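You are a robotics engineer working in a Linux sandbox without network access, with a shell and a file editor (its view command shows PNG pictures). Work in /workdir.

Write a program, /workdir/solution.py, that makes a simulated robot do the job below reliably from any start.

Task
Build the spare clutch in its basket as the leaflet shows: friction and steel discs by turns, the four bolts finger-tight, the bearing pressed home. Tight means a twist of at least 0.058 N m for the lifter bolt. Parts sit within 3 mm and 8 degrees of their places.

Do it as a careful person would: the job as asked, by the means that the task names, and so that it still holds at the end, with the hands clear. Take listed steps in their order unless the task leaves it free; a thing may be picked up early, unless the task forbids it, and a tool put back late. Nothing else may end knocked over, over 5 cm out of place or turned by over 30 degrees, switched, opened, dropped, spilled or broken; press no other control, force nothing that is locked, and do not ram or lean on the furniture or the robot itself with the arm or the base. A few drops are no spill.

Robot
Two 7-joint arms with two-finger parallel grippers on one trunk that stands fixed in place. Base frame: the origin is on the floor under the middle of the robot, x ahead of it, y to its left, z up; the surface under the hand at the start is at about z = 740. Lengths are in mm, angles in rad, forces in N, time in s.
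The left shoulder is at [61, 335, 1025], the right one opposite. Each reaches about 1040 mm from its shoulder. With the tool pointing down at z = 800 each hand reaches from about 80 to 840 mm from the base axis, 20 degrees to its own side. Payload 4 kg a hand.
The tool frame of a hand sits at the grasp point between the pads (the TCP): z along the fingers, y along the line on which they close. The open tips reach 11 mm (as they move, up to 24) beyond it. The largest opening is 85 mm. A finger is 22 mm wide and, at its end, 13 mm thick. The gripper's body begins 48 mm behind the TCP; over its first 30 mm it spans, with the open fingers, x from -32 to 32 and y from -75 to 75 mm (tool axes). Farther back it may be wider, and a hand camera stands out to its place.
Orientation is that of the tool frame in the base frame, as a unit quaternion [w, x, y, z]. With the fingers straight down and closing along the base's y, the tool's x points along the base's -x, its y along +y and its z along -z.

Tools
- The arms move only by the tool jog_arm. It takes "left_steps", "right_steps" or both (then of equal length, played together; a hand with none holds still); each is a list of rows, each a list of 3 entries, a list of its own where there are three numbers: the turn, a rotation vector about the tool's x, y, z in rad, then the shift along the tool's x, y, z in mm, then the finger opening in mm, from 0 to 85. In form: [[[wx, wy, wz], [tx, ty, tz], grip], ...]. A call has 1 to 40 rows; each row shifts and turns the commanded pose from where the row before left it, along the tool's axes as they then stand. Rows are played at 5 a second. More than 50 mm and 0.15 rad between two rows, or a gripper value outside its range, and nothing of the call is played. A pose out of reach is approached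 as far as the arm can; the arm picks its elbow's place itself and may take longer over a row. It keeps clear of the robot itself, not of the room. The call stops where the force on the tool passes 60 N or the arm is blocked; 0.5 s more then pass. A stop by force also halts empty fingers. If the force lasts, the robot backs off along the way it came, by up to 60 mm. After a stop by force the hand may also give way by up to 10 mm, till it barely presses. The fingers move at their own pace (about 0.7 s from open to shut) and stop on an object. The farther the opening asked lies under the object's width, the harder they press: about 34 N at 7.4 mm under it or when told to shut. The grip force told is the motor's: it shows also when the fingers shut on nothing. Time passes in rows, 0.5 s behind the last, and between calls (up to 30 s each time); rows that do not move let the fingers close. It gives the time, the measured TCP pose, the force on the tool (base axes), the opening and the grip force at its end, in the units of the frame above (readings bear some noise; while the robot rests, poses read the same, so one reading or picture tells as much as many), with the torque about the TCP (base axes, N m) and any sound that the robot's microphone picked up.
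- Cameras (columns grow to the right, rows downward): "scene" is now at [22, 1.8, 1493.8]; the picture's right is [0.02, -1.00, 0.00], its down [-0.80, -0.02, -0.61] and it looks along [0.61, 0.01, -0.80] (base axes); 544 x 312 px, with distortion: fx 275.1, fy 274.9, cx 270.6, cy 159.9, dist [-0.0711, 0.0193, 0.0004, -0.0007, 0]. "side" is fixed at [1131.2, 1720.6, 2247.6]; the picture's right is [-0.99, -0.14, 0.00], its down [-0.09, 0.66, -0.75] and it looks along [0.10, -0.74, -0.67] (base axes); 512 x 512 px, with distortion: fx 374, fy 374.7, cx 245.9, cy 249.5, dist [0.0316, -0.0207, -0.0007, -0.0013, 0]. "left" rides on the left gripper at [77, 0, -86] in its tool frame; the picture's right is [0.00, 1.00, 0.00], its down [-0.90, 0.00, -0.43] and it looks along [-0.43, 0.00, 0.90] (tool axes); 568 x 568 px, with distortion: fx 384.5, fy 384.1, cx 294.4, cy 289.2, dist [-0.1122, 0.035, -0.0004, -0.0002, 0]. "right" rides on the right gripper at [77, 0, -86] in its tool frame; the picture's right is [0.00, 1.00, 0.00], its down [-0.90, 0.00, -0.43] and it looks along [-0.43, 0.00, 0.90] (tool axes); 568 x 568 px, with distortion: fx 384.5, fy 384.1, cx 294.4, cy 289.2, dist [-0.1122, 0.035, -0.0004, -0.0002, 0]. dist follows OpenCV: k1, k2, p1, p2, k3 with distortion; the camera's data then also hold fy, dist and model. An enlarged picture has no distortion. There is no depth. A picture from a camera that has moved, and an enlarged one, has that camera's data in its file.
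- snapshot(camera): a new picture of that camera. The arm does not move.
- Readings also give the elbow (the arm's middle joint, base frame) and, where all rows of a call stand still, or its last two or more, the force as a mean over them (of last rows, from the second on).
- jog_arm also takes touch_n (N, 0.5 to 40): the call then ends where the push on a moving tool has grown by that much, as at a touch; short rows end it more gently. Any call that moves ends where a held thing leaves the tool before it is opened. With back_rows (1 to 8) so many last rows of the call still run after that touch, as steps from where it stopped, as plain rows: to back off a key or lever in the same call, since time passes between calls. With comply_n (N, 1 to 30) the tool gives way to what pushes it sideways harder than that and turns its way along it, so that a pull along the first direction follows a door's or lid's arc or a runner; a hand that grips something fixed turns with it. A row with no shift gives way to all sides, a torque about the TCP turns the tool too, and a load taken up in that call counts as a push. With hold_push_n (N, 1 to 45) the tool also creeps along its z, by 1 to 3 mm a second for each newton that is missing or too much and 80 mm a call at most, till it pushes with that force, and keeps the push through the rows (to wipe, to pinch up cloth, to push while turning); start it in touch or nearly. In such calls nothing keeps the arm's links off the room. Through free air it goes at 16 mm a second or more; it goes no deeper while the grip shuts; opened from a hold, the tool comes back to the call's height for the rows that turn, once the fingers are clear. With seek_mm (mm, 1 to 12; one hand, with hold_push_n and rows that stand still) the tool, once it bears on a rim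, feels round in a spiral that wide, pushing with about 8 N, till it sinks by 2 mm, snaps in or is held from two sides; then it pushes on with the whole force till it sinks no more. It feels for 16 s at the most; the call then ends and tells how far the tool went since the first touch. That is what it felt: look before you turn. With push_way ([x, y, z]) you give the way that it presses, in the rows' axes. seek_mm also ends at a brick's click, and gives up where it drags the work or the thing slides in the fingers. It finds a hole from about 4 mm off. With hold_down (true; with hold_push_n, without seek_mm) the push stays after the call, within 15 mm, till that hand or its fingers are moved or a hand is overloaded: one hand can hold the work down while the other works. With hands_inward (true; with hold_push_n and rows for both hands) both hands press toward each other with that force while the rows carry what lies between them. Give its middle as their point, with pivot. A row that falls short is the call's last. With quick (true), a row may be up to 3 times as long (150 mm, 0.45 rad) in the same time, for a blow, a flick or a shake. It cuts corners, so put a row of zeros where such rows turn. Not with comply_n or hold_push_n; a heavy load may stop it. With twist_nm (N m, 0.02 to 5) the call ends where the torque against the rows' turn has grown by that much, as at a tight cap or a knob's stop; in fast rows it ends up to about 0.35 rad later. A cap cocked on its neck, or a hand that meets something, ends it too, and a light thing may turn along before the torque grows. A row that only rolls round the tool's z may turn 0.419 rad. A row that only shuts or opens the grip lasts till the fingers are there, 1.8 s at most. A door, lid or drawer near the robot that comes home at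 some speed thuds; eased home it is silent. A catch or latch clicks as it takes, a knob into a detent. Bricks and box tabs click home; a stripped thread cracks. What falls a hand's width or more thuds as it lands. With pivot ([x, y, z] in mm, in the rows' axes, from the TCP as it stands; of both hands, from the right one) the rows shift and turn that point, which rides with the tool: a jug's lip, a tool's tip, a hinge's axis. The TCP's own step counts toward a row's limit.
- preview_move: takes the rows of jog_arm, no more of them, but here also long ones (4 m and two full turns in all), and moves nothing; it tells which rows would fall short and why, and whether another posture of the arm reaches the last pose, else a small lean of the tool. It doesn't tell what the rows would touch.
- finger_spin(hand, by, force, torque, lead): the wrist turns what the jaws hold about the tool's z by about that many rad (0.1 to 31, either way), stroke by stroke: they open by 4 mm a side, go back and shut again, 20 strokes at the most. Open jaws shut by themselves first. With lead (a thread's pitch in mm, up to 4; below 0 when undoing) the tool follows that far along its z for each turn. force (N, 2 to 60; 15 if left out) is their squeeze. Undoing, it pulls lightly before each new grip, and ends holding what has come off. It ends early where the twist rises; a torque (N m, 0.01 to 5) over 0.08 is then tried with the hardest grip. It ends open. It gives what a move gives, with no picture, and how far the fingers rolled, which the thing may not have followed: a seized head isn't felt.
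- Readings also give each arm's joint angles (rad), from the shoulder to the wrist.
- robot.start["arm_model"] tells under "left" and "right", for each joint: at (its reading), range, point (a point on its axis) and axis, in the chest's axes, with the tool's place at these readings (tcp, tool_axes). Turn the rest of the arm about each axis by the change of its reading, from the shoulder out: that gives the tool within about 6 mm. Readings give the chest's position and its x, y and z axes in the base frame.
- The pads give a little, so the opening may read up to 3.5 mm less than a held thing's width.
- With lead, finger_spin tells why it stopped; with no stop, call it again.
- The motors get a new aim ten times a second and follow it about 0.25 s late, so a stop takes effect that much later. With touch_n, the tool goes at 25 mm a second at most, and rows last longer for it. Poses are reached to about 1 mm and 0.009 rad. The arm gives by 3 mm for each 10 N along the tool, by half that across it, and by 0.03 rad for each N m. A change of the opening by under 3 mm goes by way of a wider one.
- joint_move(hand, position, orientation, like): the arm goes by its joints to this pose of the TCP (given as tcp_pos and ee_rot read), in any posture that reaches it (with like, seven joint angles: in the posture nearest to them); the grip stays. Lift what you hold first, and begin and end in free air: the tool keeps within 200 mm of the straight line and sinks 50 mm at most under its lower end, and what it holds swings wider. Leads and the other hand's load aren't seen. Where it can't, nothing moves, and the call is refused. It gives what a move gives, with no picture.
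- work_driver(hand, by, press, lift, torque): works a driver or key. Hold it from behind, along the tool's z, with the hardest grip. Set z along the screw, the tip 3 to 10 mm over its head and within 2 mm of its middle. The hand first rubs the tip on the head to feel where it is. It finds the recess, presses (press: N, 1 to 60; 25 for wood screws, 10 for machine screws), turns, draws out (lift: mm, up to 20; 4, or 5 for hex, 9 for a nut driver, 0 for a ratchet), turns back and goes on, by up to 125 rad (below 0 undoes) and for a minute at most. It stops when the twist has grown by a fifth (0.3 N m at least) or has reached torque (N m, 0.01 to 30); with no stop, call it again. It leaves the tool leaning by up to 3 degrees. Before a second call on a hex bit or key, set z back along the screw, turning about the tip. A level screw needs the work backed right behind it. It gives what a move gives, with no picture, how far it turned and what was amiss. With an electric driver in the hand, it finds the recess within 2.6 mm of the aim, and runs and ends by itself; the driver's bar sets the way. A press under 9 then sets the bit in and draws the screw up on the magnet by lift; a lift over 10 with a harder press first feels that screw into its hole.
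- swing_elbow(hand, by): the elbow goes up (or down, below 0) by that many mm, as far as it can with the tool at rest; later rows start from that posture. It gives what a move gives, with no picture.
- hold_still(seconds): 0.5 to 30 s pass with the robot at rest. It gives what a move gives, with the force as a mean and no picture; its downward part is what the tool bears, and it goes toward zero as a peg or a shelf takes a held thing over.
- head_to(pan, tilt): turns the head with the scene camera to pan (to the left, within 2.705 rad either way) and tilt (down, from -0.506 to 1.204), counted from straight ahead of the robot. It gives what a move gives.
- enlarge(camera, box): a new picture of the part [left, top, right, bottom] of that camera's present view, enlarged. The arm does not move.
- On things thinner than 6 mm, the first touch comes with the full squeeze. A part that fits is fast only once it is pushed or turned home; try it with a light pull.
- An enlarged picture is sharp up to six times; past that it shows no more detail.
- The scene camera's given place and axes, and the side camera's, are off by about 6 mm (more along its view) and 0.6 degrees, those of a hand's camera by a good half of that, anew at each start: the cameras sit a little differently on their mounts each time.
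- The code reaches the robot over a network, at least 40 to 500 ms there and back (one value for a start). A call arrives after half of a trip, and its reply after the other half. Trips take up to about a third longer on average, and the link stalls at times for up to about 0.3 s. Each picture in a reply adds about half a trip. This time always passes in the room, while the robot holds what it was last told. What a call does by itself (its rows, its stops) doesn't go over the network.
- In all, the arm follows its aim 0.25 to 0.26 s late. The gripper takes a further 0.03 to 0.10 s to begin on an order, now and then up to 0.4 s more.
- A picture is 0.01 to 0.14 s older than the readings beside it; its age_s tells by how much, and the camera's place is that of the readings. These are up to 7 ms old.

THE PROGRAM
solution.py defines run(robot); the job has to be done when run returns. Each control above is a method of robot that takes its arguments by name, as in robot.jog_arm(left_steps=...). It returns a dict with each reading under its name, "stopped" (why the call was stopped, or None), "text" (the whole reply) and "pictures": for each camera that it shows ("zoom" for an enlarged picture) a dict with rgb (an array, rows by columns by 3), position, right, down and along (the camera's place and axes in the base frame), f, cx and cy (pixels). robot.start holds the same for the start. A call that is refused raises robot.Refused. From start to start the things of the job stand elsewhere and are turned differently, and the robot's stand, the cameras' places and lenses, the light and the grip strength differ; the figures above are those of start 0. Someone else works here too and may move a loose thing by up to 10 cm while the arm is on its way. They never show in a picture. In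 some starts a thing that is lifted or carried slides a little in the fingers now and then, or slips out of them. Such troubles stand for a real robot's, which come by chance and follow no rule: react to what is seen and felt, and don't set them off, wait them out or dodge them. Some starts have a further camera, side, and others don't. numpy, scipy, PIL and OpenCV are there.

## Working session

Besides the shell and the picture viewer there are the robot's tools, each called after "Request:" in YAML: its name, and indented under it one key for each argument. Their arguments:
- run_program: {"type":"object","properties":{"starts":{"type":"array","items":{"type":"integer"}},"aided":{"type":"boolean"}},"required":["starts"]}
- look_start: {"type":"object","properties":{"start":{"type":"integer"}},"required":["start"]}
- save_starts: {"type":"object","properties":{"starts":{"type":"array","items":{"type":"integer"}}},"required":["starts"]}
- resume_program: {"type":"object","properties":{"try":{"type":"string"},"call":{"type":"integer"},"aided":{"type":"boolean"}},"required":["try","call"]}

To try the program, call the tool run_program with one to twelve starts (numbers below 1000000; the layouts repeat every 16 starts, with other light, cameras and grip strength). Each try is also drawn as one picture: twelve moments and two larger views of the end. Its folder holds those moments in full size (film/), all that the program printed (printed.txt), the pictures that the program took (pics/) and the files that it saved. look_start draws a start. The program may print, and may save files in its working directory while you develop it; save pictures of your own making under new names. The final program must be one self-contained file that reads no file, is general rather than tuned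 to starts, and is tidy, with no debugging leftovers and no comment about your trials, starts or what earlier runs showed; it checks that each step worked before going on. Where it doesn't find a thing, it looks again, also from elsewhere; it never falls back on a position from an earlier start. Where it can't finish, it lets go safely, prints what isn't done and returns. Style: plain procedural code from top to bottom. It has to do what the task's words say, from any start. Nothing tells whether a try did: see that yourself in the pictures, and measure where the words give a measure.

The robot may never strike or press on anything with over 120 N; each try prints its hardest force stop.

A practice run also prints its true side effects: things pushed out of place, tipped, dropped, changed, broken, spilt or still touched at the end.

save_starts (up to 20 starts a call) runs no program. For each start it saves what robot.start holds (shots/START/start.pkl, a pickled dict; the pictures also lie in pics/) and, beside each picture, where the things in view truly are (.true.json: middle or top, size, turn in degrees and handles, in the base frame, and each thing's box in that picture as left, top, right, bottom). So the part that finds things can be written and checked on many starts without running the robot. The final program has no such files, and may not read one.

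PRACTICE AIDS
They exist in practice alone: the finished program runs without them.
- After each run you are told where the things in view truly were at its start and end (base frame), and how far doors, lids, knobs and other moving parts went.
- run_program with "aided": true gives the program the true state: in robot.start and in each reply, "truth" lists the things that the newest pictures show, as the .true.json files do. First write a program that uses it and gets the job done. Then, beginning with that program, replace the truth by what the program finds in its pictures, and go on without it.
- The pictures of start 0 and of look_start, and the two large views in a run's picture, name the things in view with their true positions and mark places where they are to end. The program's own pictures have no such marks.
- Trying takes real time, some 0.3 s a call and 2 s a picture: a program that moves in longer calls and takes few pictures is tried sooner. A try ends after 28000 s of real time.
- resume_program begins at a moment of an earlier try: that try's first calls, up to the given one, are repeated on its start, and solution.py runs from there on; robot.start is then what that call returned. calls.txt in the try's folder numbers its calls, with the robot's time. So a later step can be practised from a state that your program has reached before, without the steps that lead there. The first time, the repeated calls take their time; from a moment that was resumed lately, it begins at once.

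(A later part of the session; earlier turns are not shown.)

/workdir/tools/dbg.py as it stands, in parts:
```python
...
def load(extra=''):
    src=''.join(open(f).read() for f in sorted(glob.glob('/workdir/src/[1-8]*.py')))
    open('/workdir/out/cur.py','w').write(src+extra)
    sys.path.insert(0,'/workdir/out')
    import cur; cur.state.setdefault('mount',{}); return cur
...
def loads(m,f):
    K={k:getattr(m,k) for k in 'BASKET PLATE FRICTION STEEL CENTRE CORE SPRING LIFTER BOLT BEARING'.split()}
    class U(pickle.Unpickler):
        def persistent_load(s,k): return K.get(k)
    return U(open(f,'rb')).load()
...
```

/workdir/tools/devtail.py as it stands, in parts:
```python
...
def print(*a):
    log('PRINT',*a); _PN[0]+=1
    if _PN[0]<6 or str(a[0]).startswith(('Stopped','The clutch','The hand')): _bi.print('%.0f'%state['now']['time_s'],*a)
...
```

```bash
cd /workdir && cat src/25_parts.py && cat tools/droptail.py && cat tools/bolttail.py
```

```text
# ---------------------------------------------------------------- the parts

def ring(radii, levels, corners=36):
    return np.vstack([np.c_[circle(radius, corners=corners), np.full(corners, level)]
                      for radius in radii for level in levels])


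def resting(middle, period, step, *ways):
    """Poses of a part at rest, for ways given as (height of its middle, lean, degrees between headings)."""
    return [shift(z=height) @ turn('z', toward) @ turn('y', slope) @ turn('z', yaw) @ shift(z=-middle)
            for height, slope, between in ways for toward in range(0, 360, between) for yaw in range(0, period, step)]


def tumbled(middle, period, step, slopes, between):
    """Poses of a part with its middle at the origin that lean every way by these slopes."""
    counts = [max(1, round(360 * np.sin(np.radians(slope)) / between)) for slope in slopes]
    return resting(middle, period, step, *[(0, slope, -(-360 // count)) for slope, count in zip(slopes, counts)])


def tip_reach(opening):
    """How far the fingertips stand out beyond the TCP."""
    return np.sqrt(57 ** 2 - (opening / 2 - 6) ** 2) - 33


def grips(widths, tips, tilts, slides=(0,), rises=(0,), yaws=(0,), climb=0, sinks=(0,), cost=0, steepest=180):
    """Ways to hold a part, with the openings (holding, taking, letting go) in widths.

    The fingertips' middle is at one of the poses in tips, turned by a yaw about the part's axis or raised a little.
    The hand is tilted about the line on which it closes, which makes the tips climb, slid along the pads and sunk in.
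    The grips serve for a part that leans by no more than steepest.
    """
    width, opening, release = widths
    return [dict(width=width, opening=opening, release=release, steepest=steepest,
                 cost=cost + 0.25 * abs(tilt) + 0.8 * abs(slide) + 0.3 * abs(yaw) + 2 * rise ** 2 - sink,
                 tool=turn('z', yaw) @ tip @ shift(z=rise + climb * np.tan(np.radians(abs(tilt))))
                 @ DOWN @ turn('y', tilt) @ shift(slide, 0, sink - tip_reach(width)))
            for tip in tips for tilt in either_way(*tilts) for slide in either_way(*slides)
            for yaw in either_way(*yaws) for rise in rises for sink in sinks]


def either_way(*amounts):
    return sorted({*amounts, *(-amount for amount in amounts)}, key=abs)


def at_posts(radius, bottom, top):
    return [(circle(radius, x, y, 24), bottom, top) for x, y in POSTS]


POSTS = circle(27, corners=4, first=45)
TILTS, SLIDES = (0, 12, 24, 36, 48), (0, 3.5, 7)
RED, ORANGE, SEAL, GOLD, BLUE = (1, -0.27), (1, -0.02), (1, -0.17), (1, 0.34), (-1, 0.0)
LEAFLET = shift(243) @ turn('y', 29)
FOOT = np.array([[70, -75], [70, 75], [-70, 75], [-70, -75]])
LOBE = np.vstack([[[21, 0]], circle(9.45, *POSTS[0], corners=24, first=-22.5)[:10]])
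CENTRE_LAYERS = (circle(52), 11, 13.7), (circle(39.1), 0, 4), (circle(13.2), 0, 24), (circle(8.6), 0, 0)
ON_RACK = (13, 0, 360), (1, 0, 360), (8, 9, 45)

# What is known of each part:
#   shape, tint, paint   its edges, its colour and the points that show the colour
#   glimpse, sure        the score that is worth a closer look, and the support that shows it in its seat
#   lies, tumbles        the poses in which it may lie on the table, and those in which it may land elsewhere
#   props                leaning poses from which it tips over right side up
#   tubes                (x, y, inner, outer, bottom, top) that fill it, as an obstacle
#   period, two_ended    the degrees after which it looks the same, and whether it does so upside down
#   grips, makeshifts    the ways to hold it for its seat, and further ones that will do to move it aside
#   entry, drop          the height over the bench at which it enters, and how far over its seat it may be let go
#   play, lean           how far beside its seat and how slanted it may end
BASKET = dict(
    shape=shape_of((FOOT, 0, 6), (circle(66), 0, 30), (circle(60), 0, 60), (circle(52), 0, 38),
                   (circle(8.25), 0, 57.5), (circle(6.7), 0, 59.5),
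                   *[(circle(5.7, x, y, 6, 30), 0, 10.7) for x in (-59, 59) for y in (-64, 64)], dull=(1, 2, 3)),
    tint=RED, paint=np.array([[x, y, 6] for x in range(-66, 67, 6) for y in range(-72, 73, 6) if np.hypot(x, y) > 72]),
    tubes=[(0, 0, 0, 67, 0, 38), (0, 0, 54, 59, 0, 60), (0, 0, 0, 8.3, 0, 60)])
PLATE = dict(
    name='four-post plate',
    shape=shape_of((circle(52), 0, 5), (circle(8.6), 0, 0), *at_posts(5.5, 0, 40), *at_posts(3, 0, 25)),
    tint=None, paint=ring([48], [5]), glimpse=0.3, sure=0.55,
    lies=resting(20, 90, 6, (20, 0, 360)), tumbles=tumbled(20, 90, 23, (0, 10, 20, 30), 11),
    tubes=[(0, 0, 0, 52, 0, 5)] + [(x, y, 0, 5.5, 0, 40) for x, y in POSTS], period=90,
    grips=grips((65, 78, 72), [shift(z=22) @ turn('z', 45)], TILTS[:4]),
    makeshifts=grips((49, 80, 70), [shift(z=22)], TILTS, yaws=(0, 15, 30)),
    entry=60, drop=0, play=2.4, lean=2.5)
FRICTION = dict(
    name='friction disc', shape=shape_of((toothed(53, 58, 11, 8), 0, 3), (circle(43.1), 0, 0)),
    tint=ORANGE, paint=ring([46, 50], [3]), glimpse=0.8, sure=0.42,
    lies=resting(1.5, 45, 9, *ON_RACK), tumbles=tumbled(1.5, 45, 23, range(0, 61, 10), 11),
    tubes=[(0, 0, 43, 58, 0, 3)], period=45,
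    grips=grips((15, 24, 21), [shift(0, y, -4) for y in (-50, 50)], (0, 8, 16, 24), rises=(0, 2, 4.2),
                yaws=(0, 4, 8, 12), climb=-4),
    makeshifts=grips((12, 26, 22), [shift(0, y, 0) for y in (-49, 49)], TILTS, yaws=(0, 11, 22), sinks=(1, 4)),
    entry=60, drop=26, play=2.4, lean=2.5)
STEEL = dict(
    name='steel disc', shape=shape_of((circle(53), 0, 1.6), (circle(42.5), 0, 0)),
    tint=None, paint=ring([48], [1.6]), glimpse=0.3, sure=0.42,
    lies=resting(0.8, 15, 15, *ON_RACK), tumbles=tumbled(0.8, 15, 15, range(0, 61, 7), 8),
    tubes=[(0, 0, 42.5, 53, 0, 1.6)], period=15,
    grips=grips((10.7, 21, 17), [shift(0, y, -3) for y in (-47.5, 47.5)], (0, 6, 12, 18), rises=(0, 1.6, 3.2),
                yaws=(0, 5), climb=-4),
    makeshifts=grips((10.7, 21, 17), [shift(0, y, 0) for y in (-47.5, 47.5)], TILTS[2:], sinks=(1, 4)),
    entry=60, drop=22, play=2.4, lean=2.5)
CENTRE = dict(
    name='clutch centre', shape=shape_of(*CENTRE_LAYERS, *at_posts(6.25, 0, 0)),
    tint=None, paint=ring([46], [14]), glimpse=0.3, sure=0.55,
    lies=resting(12, 90, 6, (12, 0, 360)), tumbles=tumbled(12, 90, 23, range(0, 61, 10), 11),
    tubes=[(0, 0, 0, 52, 0, 4), (0, 0, 39, 52, 0, 14), (0, 0, 0, 13.2, 0, 24)], period=90,
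    grips=grips((26.5, 42, 34), [shift(z=10)], TILTS[:4], SLIDES, climb=5),
    makeshifts=grips((26.5, 38, 34), [shift(z=12)], TILTS, yaws=(0, 15, 30, 45), climb=5),
    entry=78, drop=3, play=2.4, lean=2.5)
CORE = dict(shape=shape_of(*CENTRE_LAYERS, *at_posts(5.5, 0, 34), *at_posts(3, 0, 19)), tubes=[], period=90)
SPRING = dict(
    name='spring', shape=shape_of((circle(8.85, corners=36), 0, 32), (circle(6.4, corners=36), 0, 0)),
    tint=BLUE, paint=ring([7.5], [4, 12, 20, 28], 12), glimpse=0.8, sure=0.42,
    lies=resting(16, 15, 15, (16, 0, 360), (9, 90, 10)), tumbles=tumbled(16, 15, 15, range(0, 91, 15), 15),
    tubes=[(0, 0, 0, 9, 0, 32)], period=15, two_ended=True,
    grips=grips((17.5, 32, 24), [shift(z=22)], TILTS, SLIDES, (0, 2.5))
    + grips((17.5, 28, 24), [shift(z=26)], (60, 75, 90), sinks=(4, 7), cost=12),
    makeshifts=grips((17.5, 24, 24), [shift(z=z) for z in (16, 24, 32)], range(0, 91, 15), sinks=(3, 6)),
    entry=78, drop=14, play=2.4, lean=7)
LIFTER = dict(
    name='lifter plate',
    shape=shape_of((repeated(LOBE, 4), 5, 9), (circle(17), 0, 9), (circle(14.9), 0, 3), (circle(10), 0, 0),
                   *at_posts(3.45, 0, 0)),
    tint=GOLD, paint=np.vstack([ring([18], [9], 16), ring([33], [9], 8)[1::2]]), glimpse=0.8, sure=0.68,
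    lies=resting(4.5, 90, 6, (4.5, 0, 360), (4.5, 180, 360)), props=resting(4.5, 90, 45, (30, 45, 30), (34, 60, 30)),
    tumbles=tumbled(4.5, 90, 15, (0, 15, 30, 45, 135, 150, 165, 180), 16),
    tubes=[(0, 0, 0, 18, 0, 9)] + [(k * x, k * y, 0, r, 5, 9) for x, y in POSTS for k, r in ((1, 9.5), (0.6, 13))],
    period=90,
    grips=grips((51.3, 66, 60), [shift(z=2.5)], (0, 6, 12))
    + grips((72, 84, 80), [shift(z=3.5) @ turn('z', 45)], TILTS, SLIDES, climb=3, cost=6),
    makeshifts=grips((71, 84, 80), [shift(z=3.5) @ turn('z', 45)], (*TILTS, 60), SLIDES, yaws=(0, 8), climb=3)
    + grips((49, 66, 60), [shift(z=3.5)], TILTS, SLIDES, yaws=(0, 15), climb=3, cost=40)
    + grips((72, 84, 80), [shift(z=7) @ DOWN @ turn('z', 45)], (60,), (10,), sinks=(3,), cost=20),
    entry=80, drop=1, play=1.4, lean=3.5)
BOLT = dict(
    name='bolt', shape=shape_of((circle(6.4, corners=36), 11.6, 13.1), (circle(5.65, corners=6), 11.6, 21.3),
                                (circle(2.95, corners=24), 0, 21.3)),
    tint='dark', paint=ring([3.5], [13, 16, 19], 8), glimpse=0.6, sure=0.42,
    lies=resting(13, 60, 15, (13, 0, 360))
    + resting(13, 60, 30, (12, 27, 30), (6.5, 73, 12), (6.3, 99, 12), (8.3, 180, 360)),
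    tumbles=tumbled(10.6, 60, 60, range(0, 181, 20), 18),
    tubes=[(0, 0, 0, 6.4, 0, 13.1), (0, 0, 0, 5.7, 0, 21.3)], period=60,
    grips=grips((10, 24, 18), [shift(z=13.8)], TILTS, SLIDES, (0, 2.5), (0, 15, 30), climb=3.5, steepest=65)
    + grips((12.6, 24, 20), [shift(z=20.9)], (73, 82, 90), sinks=(3, 5, 7), cost=-32)
    + grips((10, 24, 18), [shift(z=25.7)], (73, 82, 90), sinks=(3, 5, 7), cost=-10)
    + grips((10, 24, 18), [shift(z=25.7)], (90,), sinks=(1.5,), cost=2),
    makeshifts=grips((10, 20, 18), [shift(z=z) for z in (6, 16, 24)], range(0, 151, 15), yaws=(0, 20), sinks=(3,))
    + grips((10, 17, 17), [shift(z=z) for z in (4, 17)], range(45, 136, 15), (8,), yaws=(0, 20), sinks=(2,), cost=20),
    entry=84, drop=1.5, play=2.4, lean=12)
BEARING = dict(
    name='bearing',
    shape=shape_of((circle(13.8), 0, 8), (circle(11.5), 0, 7.7), (circle(8.2), 0, 8), (circle(6), 0, 0)),
    tint=SEAL, paint=ring([9.8], [8], 24), glimpse=0.8, sure=0.42,
    lies=resting(4, 15, 15, (4, 0, 360)), tumbles=tumbled(4, 15, 15, range(0, 91, 15), 15),
    tubes=[(0, 0, 0, 14, 0, 8)], period=15, two_ended=True,
    grips=grips((27, 42, 34), [shift(z=2.5)], TILTS, SLIDES, climb=3),
    makeshifts=grips((27, 36, 34), [shift(z=z) for z in (4, 8)], range(0, 91, 15), SLIDES, sinks=(3,)),
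    entry=84, drop=2, play=2.4, lean=25)
PARTS = CENTRE, PLATE, FRICTION, STEEL, LIFTER, SPRING, BEARING, BOLT

# ================= drop harness, development only
_RNG=[None]; _DROP=[0]
def _dropping(part):
    if _RNG[0] is None:
        seed=int(abs(state['robot'].start['left_tcp_pos'][0]*1000+state['robot'].start['right_tcp_pos'][1]*10)); _RNG[0]=np.random.default_rng(seed); _RNG.append(seed%3); log('SUBSET',_RNG[1],seed//3%2)
    if _RNG[1:] and len(_RNG)==2:
        _RNG.append(0)
        if _RNG[0].random()<0.35:
            log('SLANT GRIPS')
            for g in BOLT['grips']:
                if lean(g['tool'])<120: g['cost']+=30
    early=kind(part) in('PLATE','FRICTION','STEEL','CENTRE')
    return not early or _RNG[1]>0 and _RNG[0].random()<0.8
_install=install
def install(part,base,offset):
    _DROP[0]=_dropping(part); t0=state['now']['time_s']
    try: r=_install(part,base,offset)
    except Trouble as e:
        log('RESULT',kind(part),'FAILED',e)
        if kind(part) not in('SPRING','BOLT'): raise
        return dict(part=part,pose=base['pose']@offset)
    log('RESULT',kind(part),'ok %.0f s'%(state['now']['time_s']-t0)); return r
_set_down=set_down
def set_down(hand,base,offset):
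    if not _DROP[0]: return _set_down(hand,base,offset)
    _DROP[0]=0; R=_RNG[0]; held=state['held'][hand]; part=held['part']; offsets=offset@turns_of(part)
    tools=base['pose']@offsets@inverse(held['in hand']); goal=tools[seating_efforts(hand,part,held['grip'],tools,obstacles(hand)).argmin()]
    top=above_all(goal,load_balls(hand)); here=state['aim'][hand]; way=here[:3,3]-top[:3,3]; way[2]=0; u=R.random()
    if u<0.12: mode='pick'; rise(hand,R.uniform(25,65))
    elif u<0.27: mode='mid'; travel(hand,shift(*way*R.uniform(0.3,0.7))@top)
    elif u<0.72: d=R.uniform(3,70); mode='near%.0f'%d; travel(hand,shift(*way/np.linalg.norm(way)*d)@top)
    else: mode='hover'; travel(hand,goal)
    jog(hand,opening=opening_of(hand)+10); jog(hand,opening=0)
    log('DROP',kind(part),mode,pt(tool_pose(hand))); raise Trouble('dropped by the harness')
_astray=astray_on_clutch
def astray_on_clutch(part):
    keep=[]; _h=globals()['hunt']
    def spy(p,views,*a): keep.append(views); return _h(p,views,*a)
    globals()['hunt']=spy
    try: r=_astray(part)
    finally: globals()['hunt']=_h
    c=[t for t in TRUTH.get('last') or [] if _TN[kind(part)] in t['name'] and np.hypot(*(np.array(t['centre'][:2])-state['bench'][:2,3]))<100]
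    for b in state['built']:
        if b['part'] is part and c: c.remove(min(c,key=lambda t:np.linalg.norm(middle_of(part,b['pose'])-t['centre'])))
    good=bool(r and c and min(np.linalg.norm(middle_of(part,r['pose'])-t['centre']) for t in c)<6) or not(r or c)
    log('ASTRAY',kind(part),'OK' if good else 'MISS' if not r else 'WRONG',[v['n'] for v in keep[0]],ps(r['pose']) if r else None,[(np.round(t['centre']-state['bench'][:3,3]).tolist(),t['tilt']) for t in c])
    if good or not c: return r if good else None
    t=c[0]; ws=[w for w in part['tumbles'] if min(abs(lean(w)-t['tilt']),abs(lean(w)-180+t['tilt']))<12]
    if not ws: return None
    pose,s=closer(part,keep[0],[shift(*t['centre'])@shift(z=z)@w for w in ws for z in (-2,2)],3,2,FREE)
    return dict(part=part,pose=pose,views=keep[0]) if np.linalg.norm(middle_of(part,pose)-t['centre'])<6 else None
def tighten(*a): return 0
def true_up(*a): pass
def press_home(*a): pass

# ================= bolt harness, development only
_RNG=[]; _DROP=[0]
def _rng():
    if not _RNG:
        seed=int(abs(state['robot'].start['left_tcp_pos'][0]*1000+state['robot'].start['right_tcp_pos'][1]*10)); _RNG.extend([np.random.default_rng(seed),seed%3==0]); log('SUBSET',_RNG[1])
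    return _RNG[0]
_install=install
def install(part,base,offset):
    if part is FRICTION or part is STEEL: return None
    _DROP[0]=_rng().random()<dict(BOLT=0.3 if _RNG[1] else 1,SPRING=0.25,BEARING=0.5).get(kind(part),0); t0=state['now']['time_s']
    try: r=_install(part,base,offset)
    except Trouble as e:
        log('RESULT',kind(part),'FAILED',e); raise
    log('RESULT',kind(part),'ok %.0f s'%(state['now']['time_s']-t0)); return r
_set_down=set_down
def set_down(hand,base,offset):
    if not _DROP[0]: return _set_down(hand,base,offset)
    _DROP[0]=0; R=_RNG[0]; held=state['held'][hand]; part=held['part']; offsets=offset@turns_of(part)
    tools=base['pose']@offsets@inverse(held['in hand']); goal=tools[seating_efforts(hand,part,held['grip'],tools,obstacles(hand)).argmin()]
    top=above_all(goal,load_balls(hand)); here=state['aim'][hand]; way=here[:3,3]-top[:3,3]; way[2]=0; u=R.random(); L=np.linalg.norm(way)
    if u<0.4 or L<130: mode='pick'; rise(hand,R.uniform(25,65))
    else: mode='mid'; travel(hand,shift(*way/L*R.uniform(105,L))@top)
    jog(hand,opening=opening_of(hand)+10); jog(hand,opening=0)
    log('DROP',kind(part),mode,pt(tool_pose(hand))); raise Trouble('dropped by the harness')
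_tighten,_true_up,_press_home=tighten,true_up,press_home
def tighten(*a): return _tighten(*a) if _RNG[1] else 0
def true_up(*a): return _true_up(*a) if _RNG[1] else 0
def _mz(hand):
    return np.mean([call('hold_still',seconds=0.5)[hand+'_moment'][2] for _ in range(7)])
def press_home(bearing,lifter):
    if not _RNG[1]: return
    _press_home(bearing,lifter)
    for k,bolt in enumerate([t for t in state['built'] if t['part'] is BOLT][:3]):
        hand,grip,hold=choose_grip(bolt,BOLT['grips'][:1]); v=hover(hand,bolt,grip,hold,55); follow(lifter,v)
        pose,_=best_turn(BOLT,bolt['pose'],[v],(0.5,0.5,0.5,0.01,0.01,0.2)); bolt['pose']=upright(pose,bolt['pose'][2,3])
        hand,grip,hold=choose_grip(bolt,BOLT['grips'][:1]); travel(hand,lifted(bolt['pose']@hold,30)); close_in(hand,bolt['pose']@hold)
        out=['zero %.3f'%_mz(hand),tr(BOLT,bolt['pose'])]; shut_on(hand,grip); way=1 if k==0 else -1
        for step in range(7):
            out.append('%.1f:%.3f'%(heading(tool_pose(hand)@DOWN),_mz(hand)))
            jog(hand,state['aim'][hand]@turn('z',way*2.5))
        let_go(hand,20); rise(hand,50); picture_of(hand,middle_of(BOLT,bolt['pose']),55)
        log('TWIST','tighter' if way>0 else 'looser',*out,tr(BOLT,bolt['pose']))
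```

```bash
cd /workdir && ls runs | grep 028 && cat tools/dbg.py && OMP_NUM_THREADS=1 python - <<'E'
import sys,glob; sys.path.insert(0,'tools'); import dbg
m=dbg.load()
for d in sorted(glob.glob('runs/028_*')+glob.glob('runs/027_*')+glob.glob('runs/024_*')):
    try:
        s=dbg.loads(m,d+'/ck0000.pkl')[0]
        print(d,round(s['whole']['left']['f'],2))
    except Exception as e: print(d,e)
E
```

```text
028_start136
028_start137
028_start138
028_start139
028_start140
028_start141
028_start142
028_start143
028_start144
028_start145
028_start146
028_start150
import sys, glob, pickle, numpy as np, cv2, types
def load(extra=''):
    src=''.join(open(f).read() for f in sorted(glob.glob('/workdir/src/[1-8]*.py')))
    open('/workdir/out/cur.py','w').write(src+extra)
    sys.path.insert(0,'/workdir/out')
    import cur; cur.state.setdefault('mount',{}); return cur
def L(f): return pickle.load(open(f,'rb'))
def draw(m,view,items,zoom=1.0,text='',crop=None):
    im=np.clip(view['image']-25,0,255).astype(np.uint8)[:,:,::-1]
    im=(im*(0.6+0.4*view['clear'][...,None])).astype(np.uint8)
    im=np.ascontiguousarray(cv2.resize(im,None,fx=zoom,fy=zoom,interpolation=cv2.INTER_CUBIC))
    allp=[]
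    for shape,pose in items:
        P,uv,n,sc=m.outline_in(view,shape,m.inverse(m.camera_of(view))@pose)
        allp.append(uv)
        for u in (uv+0.5)*zoom-0.5: cv2.circle(im,(int(u[0]*16),int(u[1]*16)),int(16*0.8),(0,255,0),-1,cv2.LINE_AA,4)
    if crop and allp and len(np.vstack(allp)):
        u=np.vstack(allp)*zoom; c=(u.min(0)+u.max(0))/2; r=(u.max(0)-u.min(0)).max()*0.62
        M=np.array([[crop/2/r,0,crop/2-c[0]*crop/2/r],[0,crop/2/r,crop/2-c[1]*crop/2/r]])
        im=cv2.warpAffine(im,M,(crop,crop),flags=cv2.INTER_AREA)
    cv2.putText(im,text,(3,14),0,0.45,(0,255,255),1)
    return im
def sheet(ims,name,cols=3,size=None):
    if size: ims=[cv2.resize(i,(size,size),interpolation=cv2.INTER_AREA) for i in ims]
    ims=list(ims)
    while len(ims)%cols: ims.append(np.zeros_like(ims[0]))
    cv2.imwrite('/workdir/out/'+name+'.png',np.vstack([np.hstack(ims[i:i+cols]) for i in range(0,len(ims),cols)]))
np.set_printoptions(precision=2,suppress=True,linewidth=170)

def fit_dims(m,builder,dims,free,groups,reaches,shared=(),verbose=True):
    """groups: list of dict(views, place(x,view,shared)->in_camera, spread). dims dict; free names."""
    from scipy.spatial import cKDTree
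    dims=dict(dims); X=[np.zeros(len(g['spread'])) for g in groups]; ns=len(shared); xs=np.zeros(ns); nd=len(free)
    N=nd+ns+sum(len(x) for x in X); d0=np.array([dims[k] for k in free])
    for reach in reaches:
        sh=builder(**dims); alt=[builder(**{**dims,k:dims[k]+0.25}) for k in free]
        rows=[];off=nd+ns; sup=[]
        for g,x in zip(groups,X):
            for v in g['views']:
                T=g['place'](x,v,xs); P,uv,n,sc=m.outline_in(v,sh,T)
                if len(P)<12: continue
                miss,w=m.nearest_edges(v,uv,n,max(reach*sc,2.0)); J=np.zeros((len(P),N))
                for k,a in enumerate(alt):
                    P2,uv2,n2,_=m.outline_in(v,a,T); d,i=cKDTree(np.c_[P2,n2**2,n2[:,0]*n2[:,1]]).query(np.c_[P,n**2,n[:,0]*n[:,1]])
                    J[:,k]=np.where(d<1.6,((uv2[i]-uv)*n).sum(1)/0.25,0); J[np.abs(J[:,k])<0.15*sc,k]=0
                for k in range(ns):
                    e=np.eye(ns)[k]*shared[k]*1e-3; J[:,nd+k]=((m.pixels(v,m.moved(g['place'](x,v,xs+e),P))-uv)*n).sum(1)/e[k]
                for k in range(len(x)):
                    e=np.eye(len(x))[k]*g['spread'][k]*1e-3; J[:,off+k]=((m.pixels(v,m.moved(g['place'](x+e,v,xs),P))-uv)*n).sum(1)/e[k]
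                tol=max(reach/2.5,0.8/sc)
                rows.append(np.c_[J/sc,miss/sc,w,np.full(len(w),tol)]); sup.append(np.mean(w*np.exp(-.25*(miss/sc/tol)**2)))
            off+=len(x)
        A=np.vstack(rows); J=A[:,:N]; miss,w,tol=A[:,N:].T
        sp=np.r_[np.full(nd,2.),shared,np.concatenate([g['spread'] for g in groups])]
        cur=np.r_[np.array([dims[k] for k in free])-d0,xs,np.concatenate(X)]
        step=np.zeros(N)
        for wd in (2,1,1,1):
            t=w/(1+((miss-J@step)/(wd*tol))**2)**2/(8*tol**2)
            H=J.T*t@J+np.diag(1/sp**2); step=np.linalg.solve(H,J.T*t@miss-cur/sp**2)
        for k,name in enumerate(free): dims[name]+=step[k]
        xs=xs+step[nd:nd+ns]; off=nd+ns
        for i,x in enumerate(X): X[i]=x+step[off:off+len(x)]; off+=len(x)
    sd=np.sqrt(np.diag(np.linalg.inv(H)))
    if verbose: print(' '.join('%s=%.2f(%.2f)'%(k,dims[k],s) for k,s in zip(free,sd)),'support',np.round(np.percentile(sup,[0,50,100]),2))
    return dims,X,xs,sd

def loads(m,f):
    K={k:getattr(m,k) for k in 'BASKET PLATE FRICTION STEEL CENTRE CORE SPRING LIFTER BOLT BEARING'.split()}
    class U(pickle.Unpickler):
        def persistent_load(s,k): return K.get(k)
    return U(open(f,'rb')).load()
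def loadv(m,f):
    """view from a dev pkl (+png); sets the state as it then was"""
    d=loads(m,f); p=dict(d['pic']); p['rgb']=cv2.imread(f[:-4]+'.png')[:,:,::-1]
    if 'state' in d: m.state.update(d['state'])
    else: m.state['mount']=dict(d['mount']); m.state['bench']=d['bench']; m.state['bias']={h:np.zeros(3) for h in m.HANDS}
    v=m.view_of(p,d['hand']); v['tool'],v['opening']=d['tool'],d['opening']; v['told']=m.shift(*m.state['bias'][d['hand']])@v['told']; m.mask_fingers(v)
    v['d']=d; v['f']=f
    return v
def V(m,run,n): return loadv(m,'/workdir/runs/%s/v%03d.pkl'%(run,n))
def baked(m,f):
    """view with the mount baked into told"""
    v=loadv(m,f); v['told']=m.camera_of(v); v['hand']=None; return v
def ps(m,P): return '(%.1f %.1f %.1f h%.1f l%.1f)'%(*P[:3,3],m.heading(P) if P[2,2]>0 else m.heading(P@m.DOWN),min(m.lean(P),180-m.lean(P)))
runs/024_start112 384.5
runs/024_start113 384.5
runs/024_start114 384.5
runs/024_start115 384.5
runs/024_start116 384.5
runs/024_start117 384.5
runs/024_start118 384.5
runs/024_start119 384.5
runs/024_start120 384.5
runs/024_start121 384.5
runs/024_start122 384.5
runs/024_start123 384.5
runs/027_start112 [Errno 2] No such file or directory: 'runs/027_start112/ck0000.pkl'
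runs/028_start136 384.5
runs/028_start137 384.5
runs/028_start138 384.5
runs/028_start139 384.5
runs/028_start140 384.5
runs/028_start141 384.5
runs/028_start142 384.5
runs/028_start143 384.5
runs/028_start144 384.5
runs/028_start145 384.5
runs/028_start146 384.5
runs/028_start150 384.5
```

```bash
cd /workdir && cat src/40_arm.py
```

```text
# ---------------------------------------------------------------- the arms

FRONT, WALL, ELBOW = -130, -568, 85
DETOURS = (0, 0, 25), (0, 0, 60), (-70, 0, 30), (-70, 70, 60), (-70, -70, 60), (-150, 0, 60), (-130, 100, 110)


def call(control, **arguments):
    reply = getattr(state['robot'], control)(**arguments)
    state['now'].update(reply)
    return reply


def tool_pose(hand):
    pose = shift(*state['now'][hand + '_tcp_pos'] + state['bias'][hand])
    pose[:3, :3] = Rotation.from_quat(np.roll(state['now'][hand + '_ee_rot'], -1)).as_matrix()
    return pose


def opening_of(hand):
    return float(np.clip(state['now'][hand + '_grip_width'], 0, 85))


def angles_of(hand):
    return np.array(state['now'][hand + '_joint angles'])


def arm_at(hand, angles):
    """Tool poses, joint places and joint axes for rows of joint angles."""
    model = state['model'][hand]
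    pose = np.tile(state['chest'], (len(angles), 1, 1))
    places, axes = [], []
    for axis, point, at, angle in zip(model['axis'], model['point'], model['at'], angles.T):
        axis = np.array(axis) / np.linalg.norm(axis)
        places.append(pose[:, :3, :3] @ point + pose[:, :3, 3])
        axes.append(pose[:, :3, :3] @ axis)
        joint = np.tile(np.eye(4), (len(angles), 1, 1))
        joint[:, :3, :3] = Rotation.from_rotvec(np.outer(angle - at, axis)).as_matrix()
        joint[:, :3, 3] = point - joint[:, :3, :3] @ point
        pose = pose @ joint
    tool = shift(*model['tcp'])
    tool[:3, :3] = Rotation.from_matrix(np.transpose(model['tool_axes'])).as_matrix()
    return pose @ tool, np.stack(places, 1), np.stack(axes, 1)


def postures(hand, goals):
    """Joint angles, elbow straight up, for each tool pose, and the room left to the joints (-1 if out of reach)."""
    goals = np.reshape(goals, (-1, 4, 4))
    _, places, axes = arm_at(hand, np.zeros((1, 7)))
    outward = goals[:, :3, 3] - 310 * goals[:, :3, 2] - places[0, 0]
    angles = np.tile([0, 0.7, 0, 1.3, 0, 1.1, 0], (len(goals), 1))
    angles[:, 0] = np.sign(axes[0, 0, 2]) * np.arctan2(outward[:, 1], outward[:, 0])
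    tools, _, axes = arm_at(hand, angles)
    offset = np.linalg.inv(tools) @ goals
    angles[:, 6] = np.sign(axes[0, 6] @ tools[0, :3, 2]) * np.arctan2(offset[:, 1, 0] - offset[:, 0, 1],
                                                                     offset[:, 0, 0] + offset[:, 1, 1])
    for _ in range(18):
        tools, places, axes = arm_at(hand, angles)
        error = np.c_[goals[:, :3, 3] - tools[:, :3, 3], 300 * rotation_vector(goals @ np.linalg.inv(tools))]
        slopes = np.dstack([np.cross(axes, tools[:, None, :3, 3] - places), 300 * axes])
        slopes[:, 2] = 0
        step = np.linalg.solve(slopes @ slopes.transpose(0, 2, 1) + 100 * np.eye(7), slopes @ error[..., None])[..., 0]
        angles += step / np.maximum(1, np.abs(step).max(1, keepdims=True) / 0.4)
    angles = np.radians(wrapped(np.degrees(angles), 360))
    low, high = np.transpose(state['model'][hand]['range'])
    room = np.c_[angles - low, high - angles, angles[:, 3] - 0.35].min(1)
    off_wall = moved(inverse(state['bench']), places[:, 3])[:, 1] > WALL + ELBOW + 5
    return angles, np.where((np.linalg.norm(error, axis=1) < 1) & off_wall, room, -1)


def hand_balls(opening):
    """Balls (x, y, z, radius in the tool frame) that fill the hand; the big ones include a margin."""
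    half, tip = opening / 2, tip_reach(opening)
    section = (2, 2), (6.5, 2), (11, 6), (2, 12), (6.5, 12), (11, 14), (2, 24), (11, 24)
    balls = [(x, side * (half + y), tip - z, 2) for side in (-1, 1) for x in (-9, -3, 3, 9) for y, z in section]
    balls += [(0, side * y, z, radius) for side in (-1, 1)
              for y, z, radius in ((half + 12, tip - 48, 20), (48, -52, 26), (45, -82, 28))]
    balls += [(-45, y, z, 28) for y in (-20, 20) for z in (-100, -122)] + [(85, 0, -95, 30), (0, 0, -85, 42)]
    return np.array(balls + [(0, 0, z, radius) for z, radius in ((-135, 54), (-190, 54), (-250, 60), (-310, 60))])


def block(pose, x, y, top):
    """An obstacle: a box over these ranges of the pose's x and y, from its z = 0 up to top."""
    return inverse(pose @ shift(np.mean(x), np.mean(y))), np.array([np.ptp(x), np.ptp(y)]) / 2, 0, 0, top


def tube(pose, inner, outer, top):
    """An obstacle: a tube round the pose's z."""
    return inverse(pose), np.zeros(2), inner, outer, top


def gap_to(obstacle, points):
    into, half, inner, outer, top = obstacle
    points = moved(into, points)
    x, y = np.abs(points[..., 0]) - half[0], np.abs(points[..., 1]) - half[1]
    flat = np.hypot(np.maximum(x, 0), np.maximum(y, 0)) + np.minimum(np.maximum(x, y), 0)
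    across = np.maximum(flat - outer, inner - flat if inner else -np.inf)
    along = np.maximum(points[..., 2] - top, -points[..., 2])
    return np.hypot(np.maximum(across, 0), np.maximum(along, 0)) + np.minimum(np.maximum(across, along), 0)


def clearances(tools, balls, obstacles):
    """For each tool pose, the gap (up to 15) between the balls that ride with it and each obstacle."""
    centres = balls[:, :3] @ tools[:, :3, :3].transpose(0, 2, 1) + tools[:, None, :3, 3]
    middles = centres.mean(0)
    reaches = np.linalg.norm(centres - middles, axis=2).max(0) + balls[:, 3]
    gaps = np.full((len(tools), len(obstacles)), 15.0)
    for number, obstacle in enumerate(obstacles):
        near = gap_to(obstacle, middles) - reaches < 15
        if near.any():
            gaps[:, number] = (gap_to(obstacle, centres[:, near]) - balls[near, 3]).min(1, initial=15)
    return gaps


def lowest(tools, balls):
    """For each tool pose, the height of the lowest of its balls over the bench."""
    return (tools[..., 2, :3] @ balls[:, :3].T + tools[..., 2, 3:] - balls[:, 3]).min(-1) - state['bench'][2, 3]


def rest_of(hand):
    """Where the hand waits while the other one works: beside its own shoulder, well above the bench."""
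    return shift(330, 360 if hand == 'left' else -320, state['bench'][2, 3] + 230)


def surroundings(hand):
    """The wall beside the bench, the partition and the leaflet behind it, the other hand and the robot's trunk."""
    bench, other = state['bench'], HANDS[hand == 'left']
    return [block(bench, (-900, 900), (-900, WALL), 1500), block(bench, (450, 900), (-900, 900), 700),
            block(bench @ LEAFLET, (0, 150), (-215, 215), 305), tube(lifted(rest_of(other), -230), 0, 120, 800),
            block(shift(), (-300, 40), (-200, 200), 1150)]


def obstacles(hand, but=None):
    """All that a hand must not touch: the surroundings, the bench with its racks and bolt block, and the parts."""
    bench = state['bench']
    fixed = [block(lifted(bench, -100), (-900, 900), (-900, 900), 100), block(bench, (-70, 70), (-75, 75), 6),
             block(bench, (-77, 77), (-402, -368), 17.6)]
    fixed += [tube(bench @ shift(x, y), 0, 6, 11) for x in (-59, 59) for y in (-64, 64)]
    for x, y, half in ((-20, 250, 130), (150, 175, 204)):
        for side in (-1, 1):
            fixed += [block(bench @ shift(x + side * 31, y), (-4, 4), (-half, half), 12),
                      block(bench @ shift(x, y + side * (half - 4)), (-35, 35), (-4, 4), 12)]
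    return surroundings(hand) + fixed + [tube(thing['pose'] @ shift(x, y, bottom), inner, outer, top - bottom)
                                         for thing in state['things'] + state['built'] if thing is not but
                                         for x, y, inner, outer, bottom, top in thing['part']['tubes']]


def clutch_top():
    """The height of what is built, over the bench."""
    tops = [thing['pose'][2, 3] + thing['part']['shape']['height'] for thing in state['built']]
    return max(tops) - state['bench'][2, 3]


def work_layer():
    """The layer of loose parts on the bench, and the clutch that stands out of it."""
    bench = state['bench']
    return [block(lifted(bench, -100), (-900, 900), (-900, 900), 142),
            tube(bench, 0, 66, 60), tube(bench, 0, 38, clutch_top())]


def airspace(hand):
    """What a hand keeps out of on its way."""
    return surroundings(hand) + work_layer()


def lifted(pose, height):
    return shift(z=height) @ pose


def jog(hand, goal=None, opening=None, pace=30, **guards):
    """Moves the tool on a straight line, by pace in a row, or works the fingers.  Returns why it was stopped, if so."""
    start = state['aim'][hand]
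    goal = start if goal is None else goal
    if opening is not None:
        state['grip'][hand] = float(opening)
    way, turning = goal[:3, 3] - start[:3, 3], rotation_vector(inverse(start) @ goal)
    count = int(np.clip(np.ceil(max(np.linalg.norm(way) / pace, np.linalg.norm(turning) / 0.06)), 1, 40))
    frames = [(start @ screw([0, 0, 0, *turning * k / count]))[:3, :3] for k in range(count)]
    rows = [[(turning / count).tolist(), (way / count @ frame).tolist(), state['grip'][hand]] for frame in frames]
    stopped = call('jog_arm', **{hand + '_steps': rows}, **guards)['stopped']
    astray = np.linalg.norm(tool_pose(hand)[:3, 3] - goal[:3, 3]) > 5
    state['aim'][hand] = tool_pose(hand) if stopped or astray else goal
    return stopped


def bear_down(hand, force, rows, **options):
    """Lets the tool creep straight down until it pushes with this force, for so many rows."""
    still = [[0, 0, 0], [0, 0, 0], state['grip'][hand]]
    call('jog_arm', **{hand + '_steps': [still] * rows}, hold_push_n=force,
         push_way=(-tool_pose(hand)[2, :3]).tolist(), **options)
    state['aim'][hand] = tool_pose(hand)


def swing(hand, goal, angles, halvings=0):
    """Moves the tool to the goal by the joints, which end near these angles; in halves if it swings wide or is refused.

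    Tells whether it got there.
    """
    def in_halves():
        return swing(hand, middle, halfway, halvings - 1) and swing(hand, goal, angles, halvings - 1)

    halfway = (angles_of(hand) + angles) / 2
    middle = arm_at(hand, halfway[None])[0][0]
    if halvings and np.linalg.norm((middle - (tool_pose(hand) + goal) / 2)[:3, 3]) > 120:
        return in_halves()
    quaternion = np.roll(Rotation.from_matrix(goal[:3, :3]).as_quat(), 1)
    try:
        stopped = call('joint_move', hand=hand, position=(goal[:3, 3] - state['bias'][hand]).tolist(),
                       orientation=quaternion.tolist(), like=angles.tolist())['stopped']
    except state['robot'].Refused:
        return halvings > 0 and in_halves()
    state['aim'][hand] = tool_pose(hand) if stopped else goal
    if stopped:
        raise Trouble(f'the {hand} arm was stopped on its way ({stopped})')
    return True


def settle(hand, goal):
    """Brings the tool through free air to a goal near by."""
    if not swing(hand, goal, angles_of(hand)):
        jog(hand, goal, pace=4, touch_n=8)


def rise(hand, height):
    """Takes the tool straight up.  After a push this needs more than one go, as the arm first gives the push up."""
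    goal = lifted(state['aim'][hand], height)
    for _ in range(3):
        stopped = jog(hand, goal, pace=10)
        if stopped:
            raise Trouble(f'the {hand} hand was stopped as it rose ({stopped})')
        if state['aim'][hand] is goal:
            break


def load_balls(hand):
    """The hand's balls, with rings of them round what it holds."""
    balls = hand_balls(opening_of(hand))
    if hand in state['held']:
        rim = moved(state['held'][hand]['in hand'], hull_of(state['held'][hand]['part']))
        balls = np.vstack([balls, np.c_[rim, np.full(len(rim), 3)]])
    return balls


def hull_of(part, margin=0):
    return ring([part['shape']['radius'] + margin], [0, part['shape']['height']], 12)


def route_is_clear(hand, stops, balls, inboard):
    """Whether hand and elbow keep in the airspace on the way through these postures, as well as they do at its ends.

    With inboard, the fingers must also keep over the table.
    """
    path = np.vstack([np.linspace(start, end, 20) for start, end in zip(stops, stops[1:])])
    tools, places, _ = arm_at(hand, path)
    depths = moved(inverse(state['bench']), tools[:, :3, 3])[:, 0] - FRONT
    if inboard and depths.min() < min(depths[[0, -1]].min() - 10, 50):
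        return False
    elbows, around = np.array([shift(*place) for place in places[:, 3]]), airspace(hand)
    gaps = np.c_[clearances(tools, balls, around), clearances(elbows, np.array([[0, 0, 0, ELBOW]]), around)]
    return (gaps > np.minimum(gaps[[0, -1]].min(0) - 2, 5)).all()


def above_all(pose, balls):
    """The pose raised, if need be, until the balls clear the loose parts and the clutch."""
    tools = np.array([lifted(pose, height) for height in range(0, 160, 4)])
    return tools[np.argmax(clearances(tools, balls, work_layer()).min(1) > 10)]


def clear_routes(hand, start, end, balls):
    """The clear routes from start to end as lists of (tool pose, joint angles), the shortest first.

    For a hand that carries something, those that keep over the table come before all others.
    """
    turning, middle = rotation_vector(inverse(start) @ end), (start[:3, 3] + end[:3, 3]) / 2
    stations = [start, *(placed(start @ screw([0, 0, 0, *turning * share]), middle) for share in (0, 0.5, 1)), end]
    poses = np.array([end] + [shift(*away) @ station for station in stations for away in DETOURS])
    lengths = np.r_[0, np.tile(np.linalg.norm(DETOURS, axis=1), len(stations))]
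    angles, room = postures(hand, poses)
    vias = 1 + np.flatnonzero(room[1:] > 0.05)
    routes = [[0]] + [[via, 0] for via in vias]
    routes += [[one, other, 0] for one in vias for other in vias if one <= len(poses) // 2 < other]
    routes = sorted(routes, key=lambda route: lengths[route].sum() + 30 * len(route)) if room[0] > 0.01 else []
    for inboard in (True, False) if hand in state['held'] else (False,):
        for route in routes:
            if route_is_clear(hand, [angles_of(hand), *angles[route]], balls, inboard):
                yield zip(poses[route], angles[route])


def travel(hand, goal):
    """Takes the tool up out of the parts, and across by a clear route to the goal, or to just above it."""
    if state['active'] != hand:
        park(state['active'])
        state['active'] = hand
    balls = load_balls(hand)
    start, end = above_all(state['aim'][hand], balls), above_all(goal, balls)
    if not np.allclose(start, state['aim'][hand]):
        rise(hand, start[2, 3] - state['aim'][hand][2, 3])
    if np.allclose(start, end):
        return
    for route in islice(clear_routes(hand, start, end, balls), 3):
        if all(swing(hand, pose, angles, 3) for pose, angles in route):
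            return
    state['barred'][hand].append(goal)
    raise NoWay(f'there is no clear way for the {hand} arm')


def barred(hand, goals):
    """For each tool pose, how many times the hand has failed to get to one like it."""
    return sum((np.linalg.norm(goals[:, :3, 3] - pose[:3, 3], axis=1) < 90)
               & (np.linalg.norm(goals[:, :3, :3] - pose[:3, :3], axis=(1, 2)) < 0.6) for pose in state['barred'][hand])


def travel_to_best(hand, goals, costs):
    """Travels to the cheapest of the goals that the arm can get to.  Returns its number."""
    for _ in range(5 * np.isfinite(costs.min())):
        best = np.argmin(costs + 100 * barred(hand, np.array(goals)))
        try:
            travel(hand, goals[best])
            return best
        except NoWay as trouble:
            print(f'Going elsewhere: {trouble}.')
    raise NoWay(f'the {hand} hand cannot be brought there')


def park(hand):
    state['active'] = hand
    spots = [rest_of(hand) @ shift(0, y) @ turn('z', yaw) @ DOWN for y in (0, -20, 20) for yaw in range(0, 360, 30)]
    travel_to_best(hand, spots, efforts(hand, spots, load_balls(hand), airspace(hand)))


def efforts(hand, goals, balls, around, headroom=0):
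    """What each tool pose costs in joint travel, stretch and nearness to what is around; inf where it cannot be had.

    With headroom, the arm has to reach that far above the pose as well.
    """
    goals, costs = np.array(goals), np.full(len(goals), np.inf)
    left = np.flatnonzero(lowest(goals, balls) > -1.2)
    if len(left):
        gaps = clearances(goals[left], balls, around)
        left, gaps = left[gaps.min(1) > -1.2], gaps[gaps.min(1) > -1.2]
    if len(left):
        angles, room = postures(hand, [goals[left], lifted(goals[left], headroom)][:1 + (headroom > 0)])
        angles, room = angles[:len(left)], room.reshape(-1, len(left)).min(0)
        cost = 3 * np.abs(angles - angles_of(hand)).max(1) + 30 * np.maximum(0.3 - room, 0)
        nearness = 2 * np.maximum(2 - gaps, 0) ** 2 + 0.5 * np.maximum(5 - gaps, 0)
        costs[left] = np.where(room > 0.1, cost + nearness.max(1) + 0.1 * nearness.sum(1), np.inf)
    return costs
```

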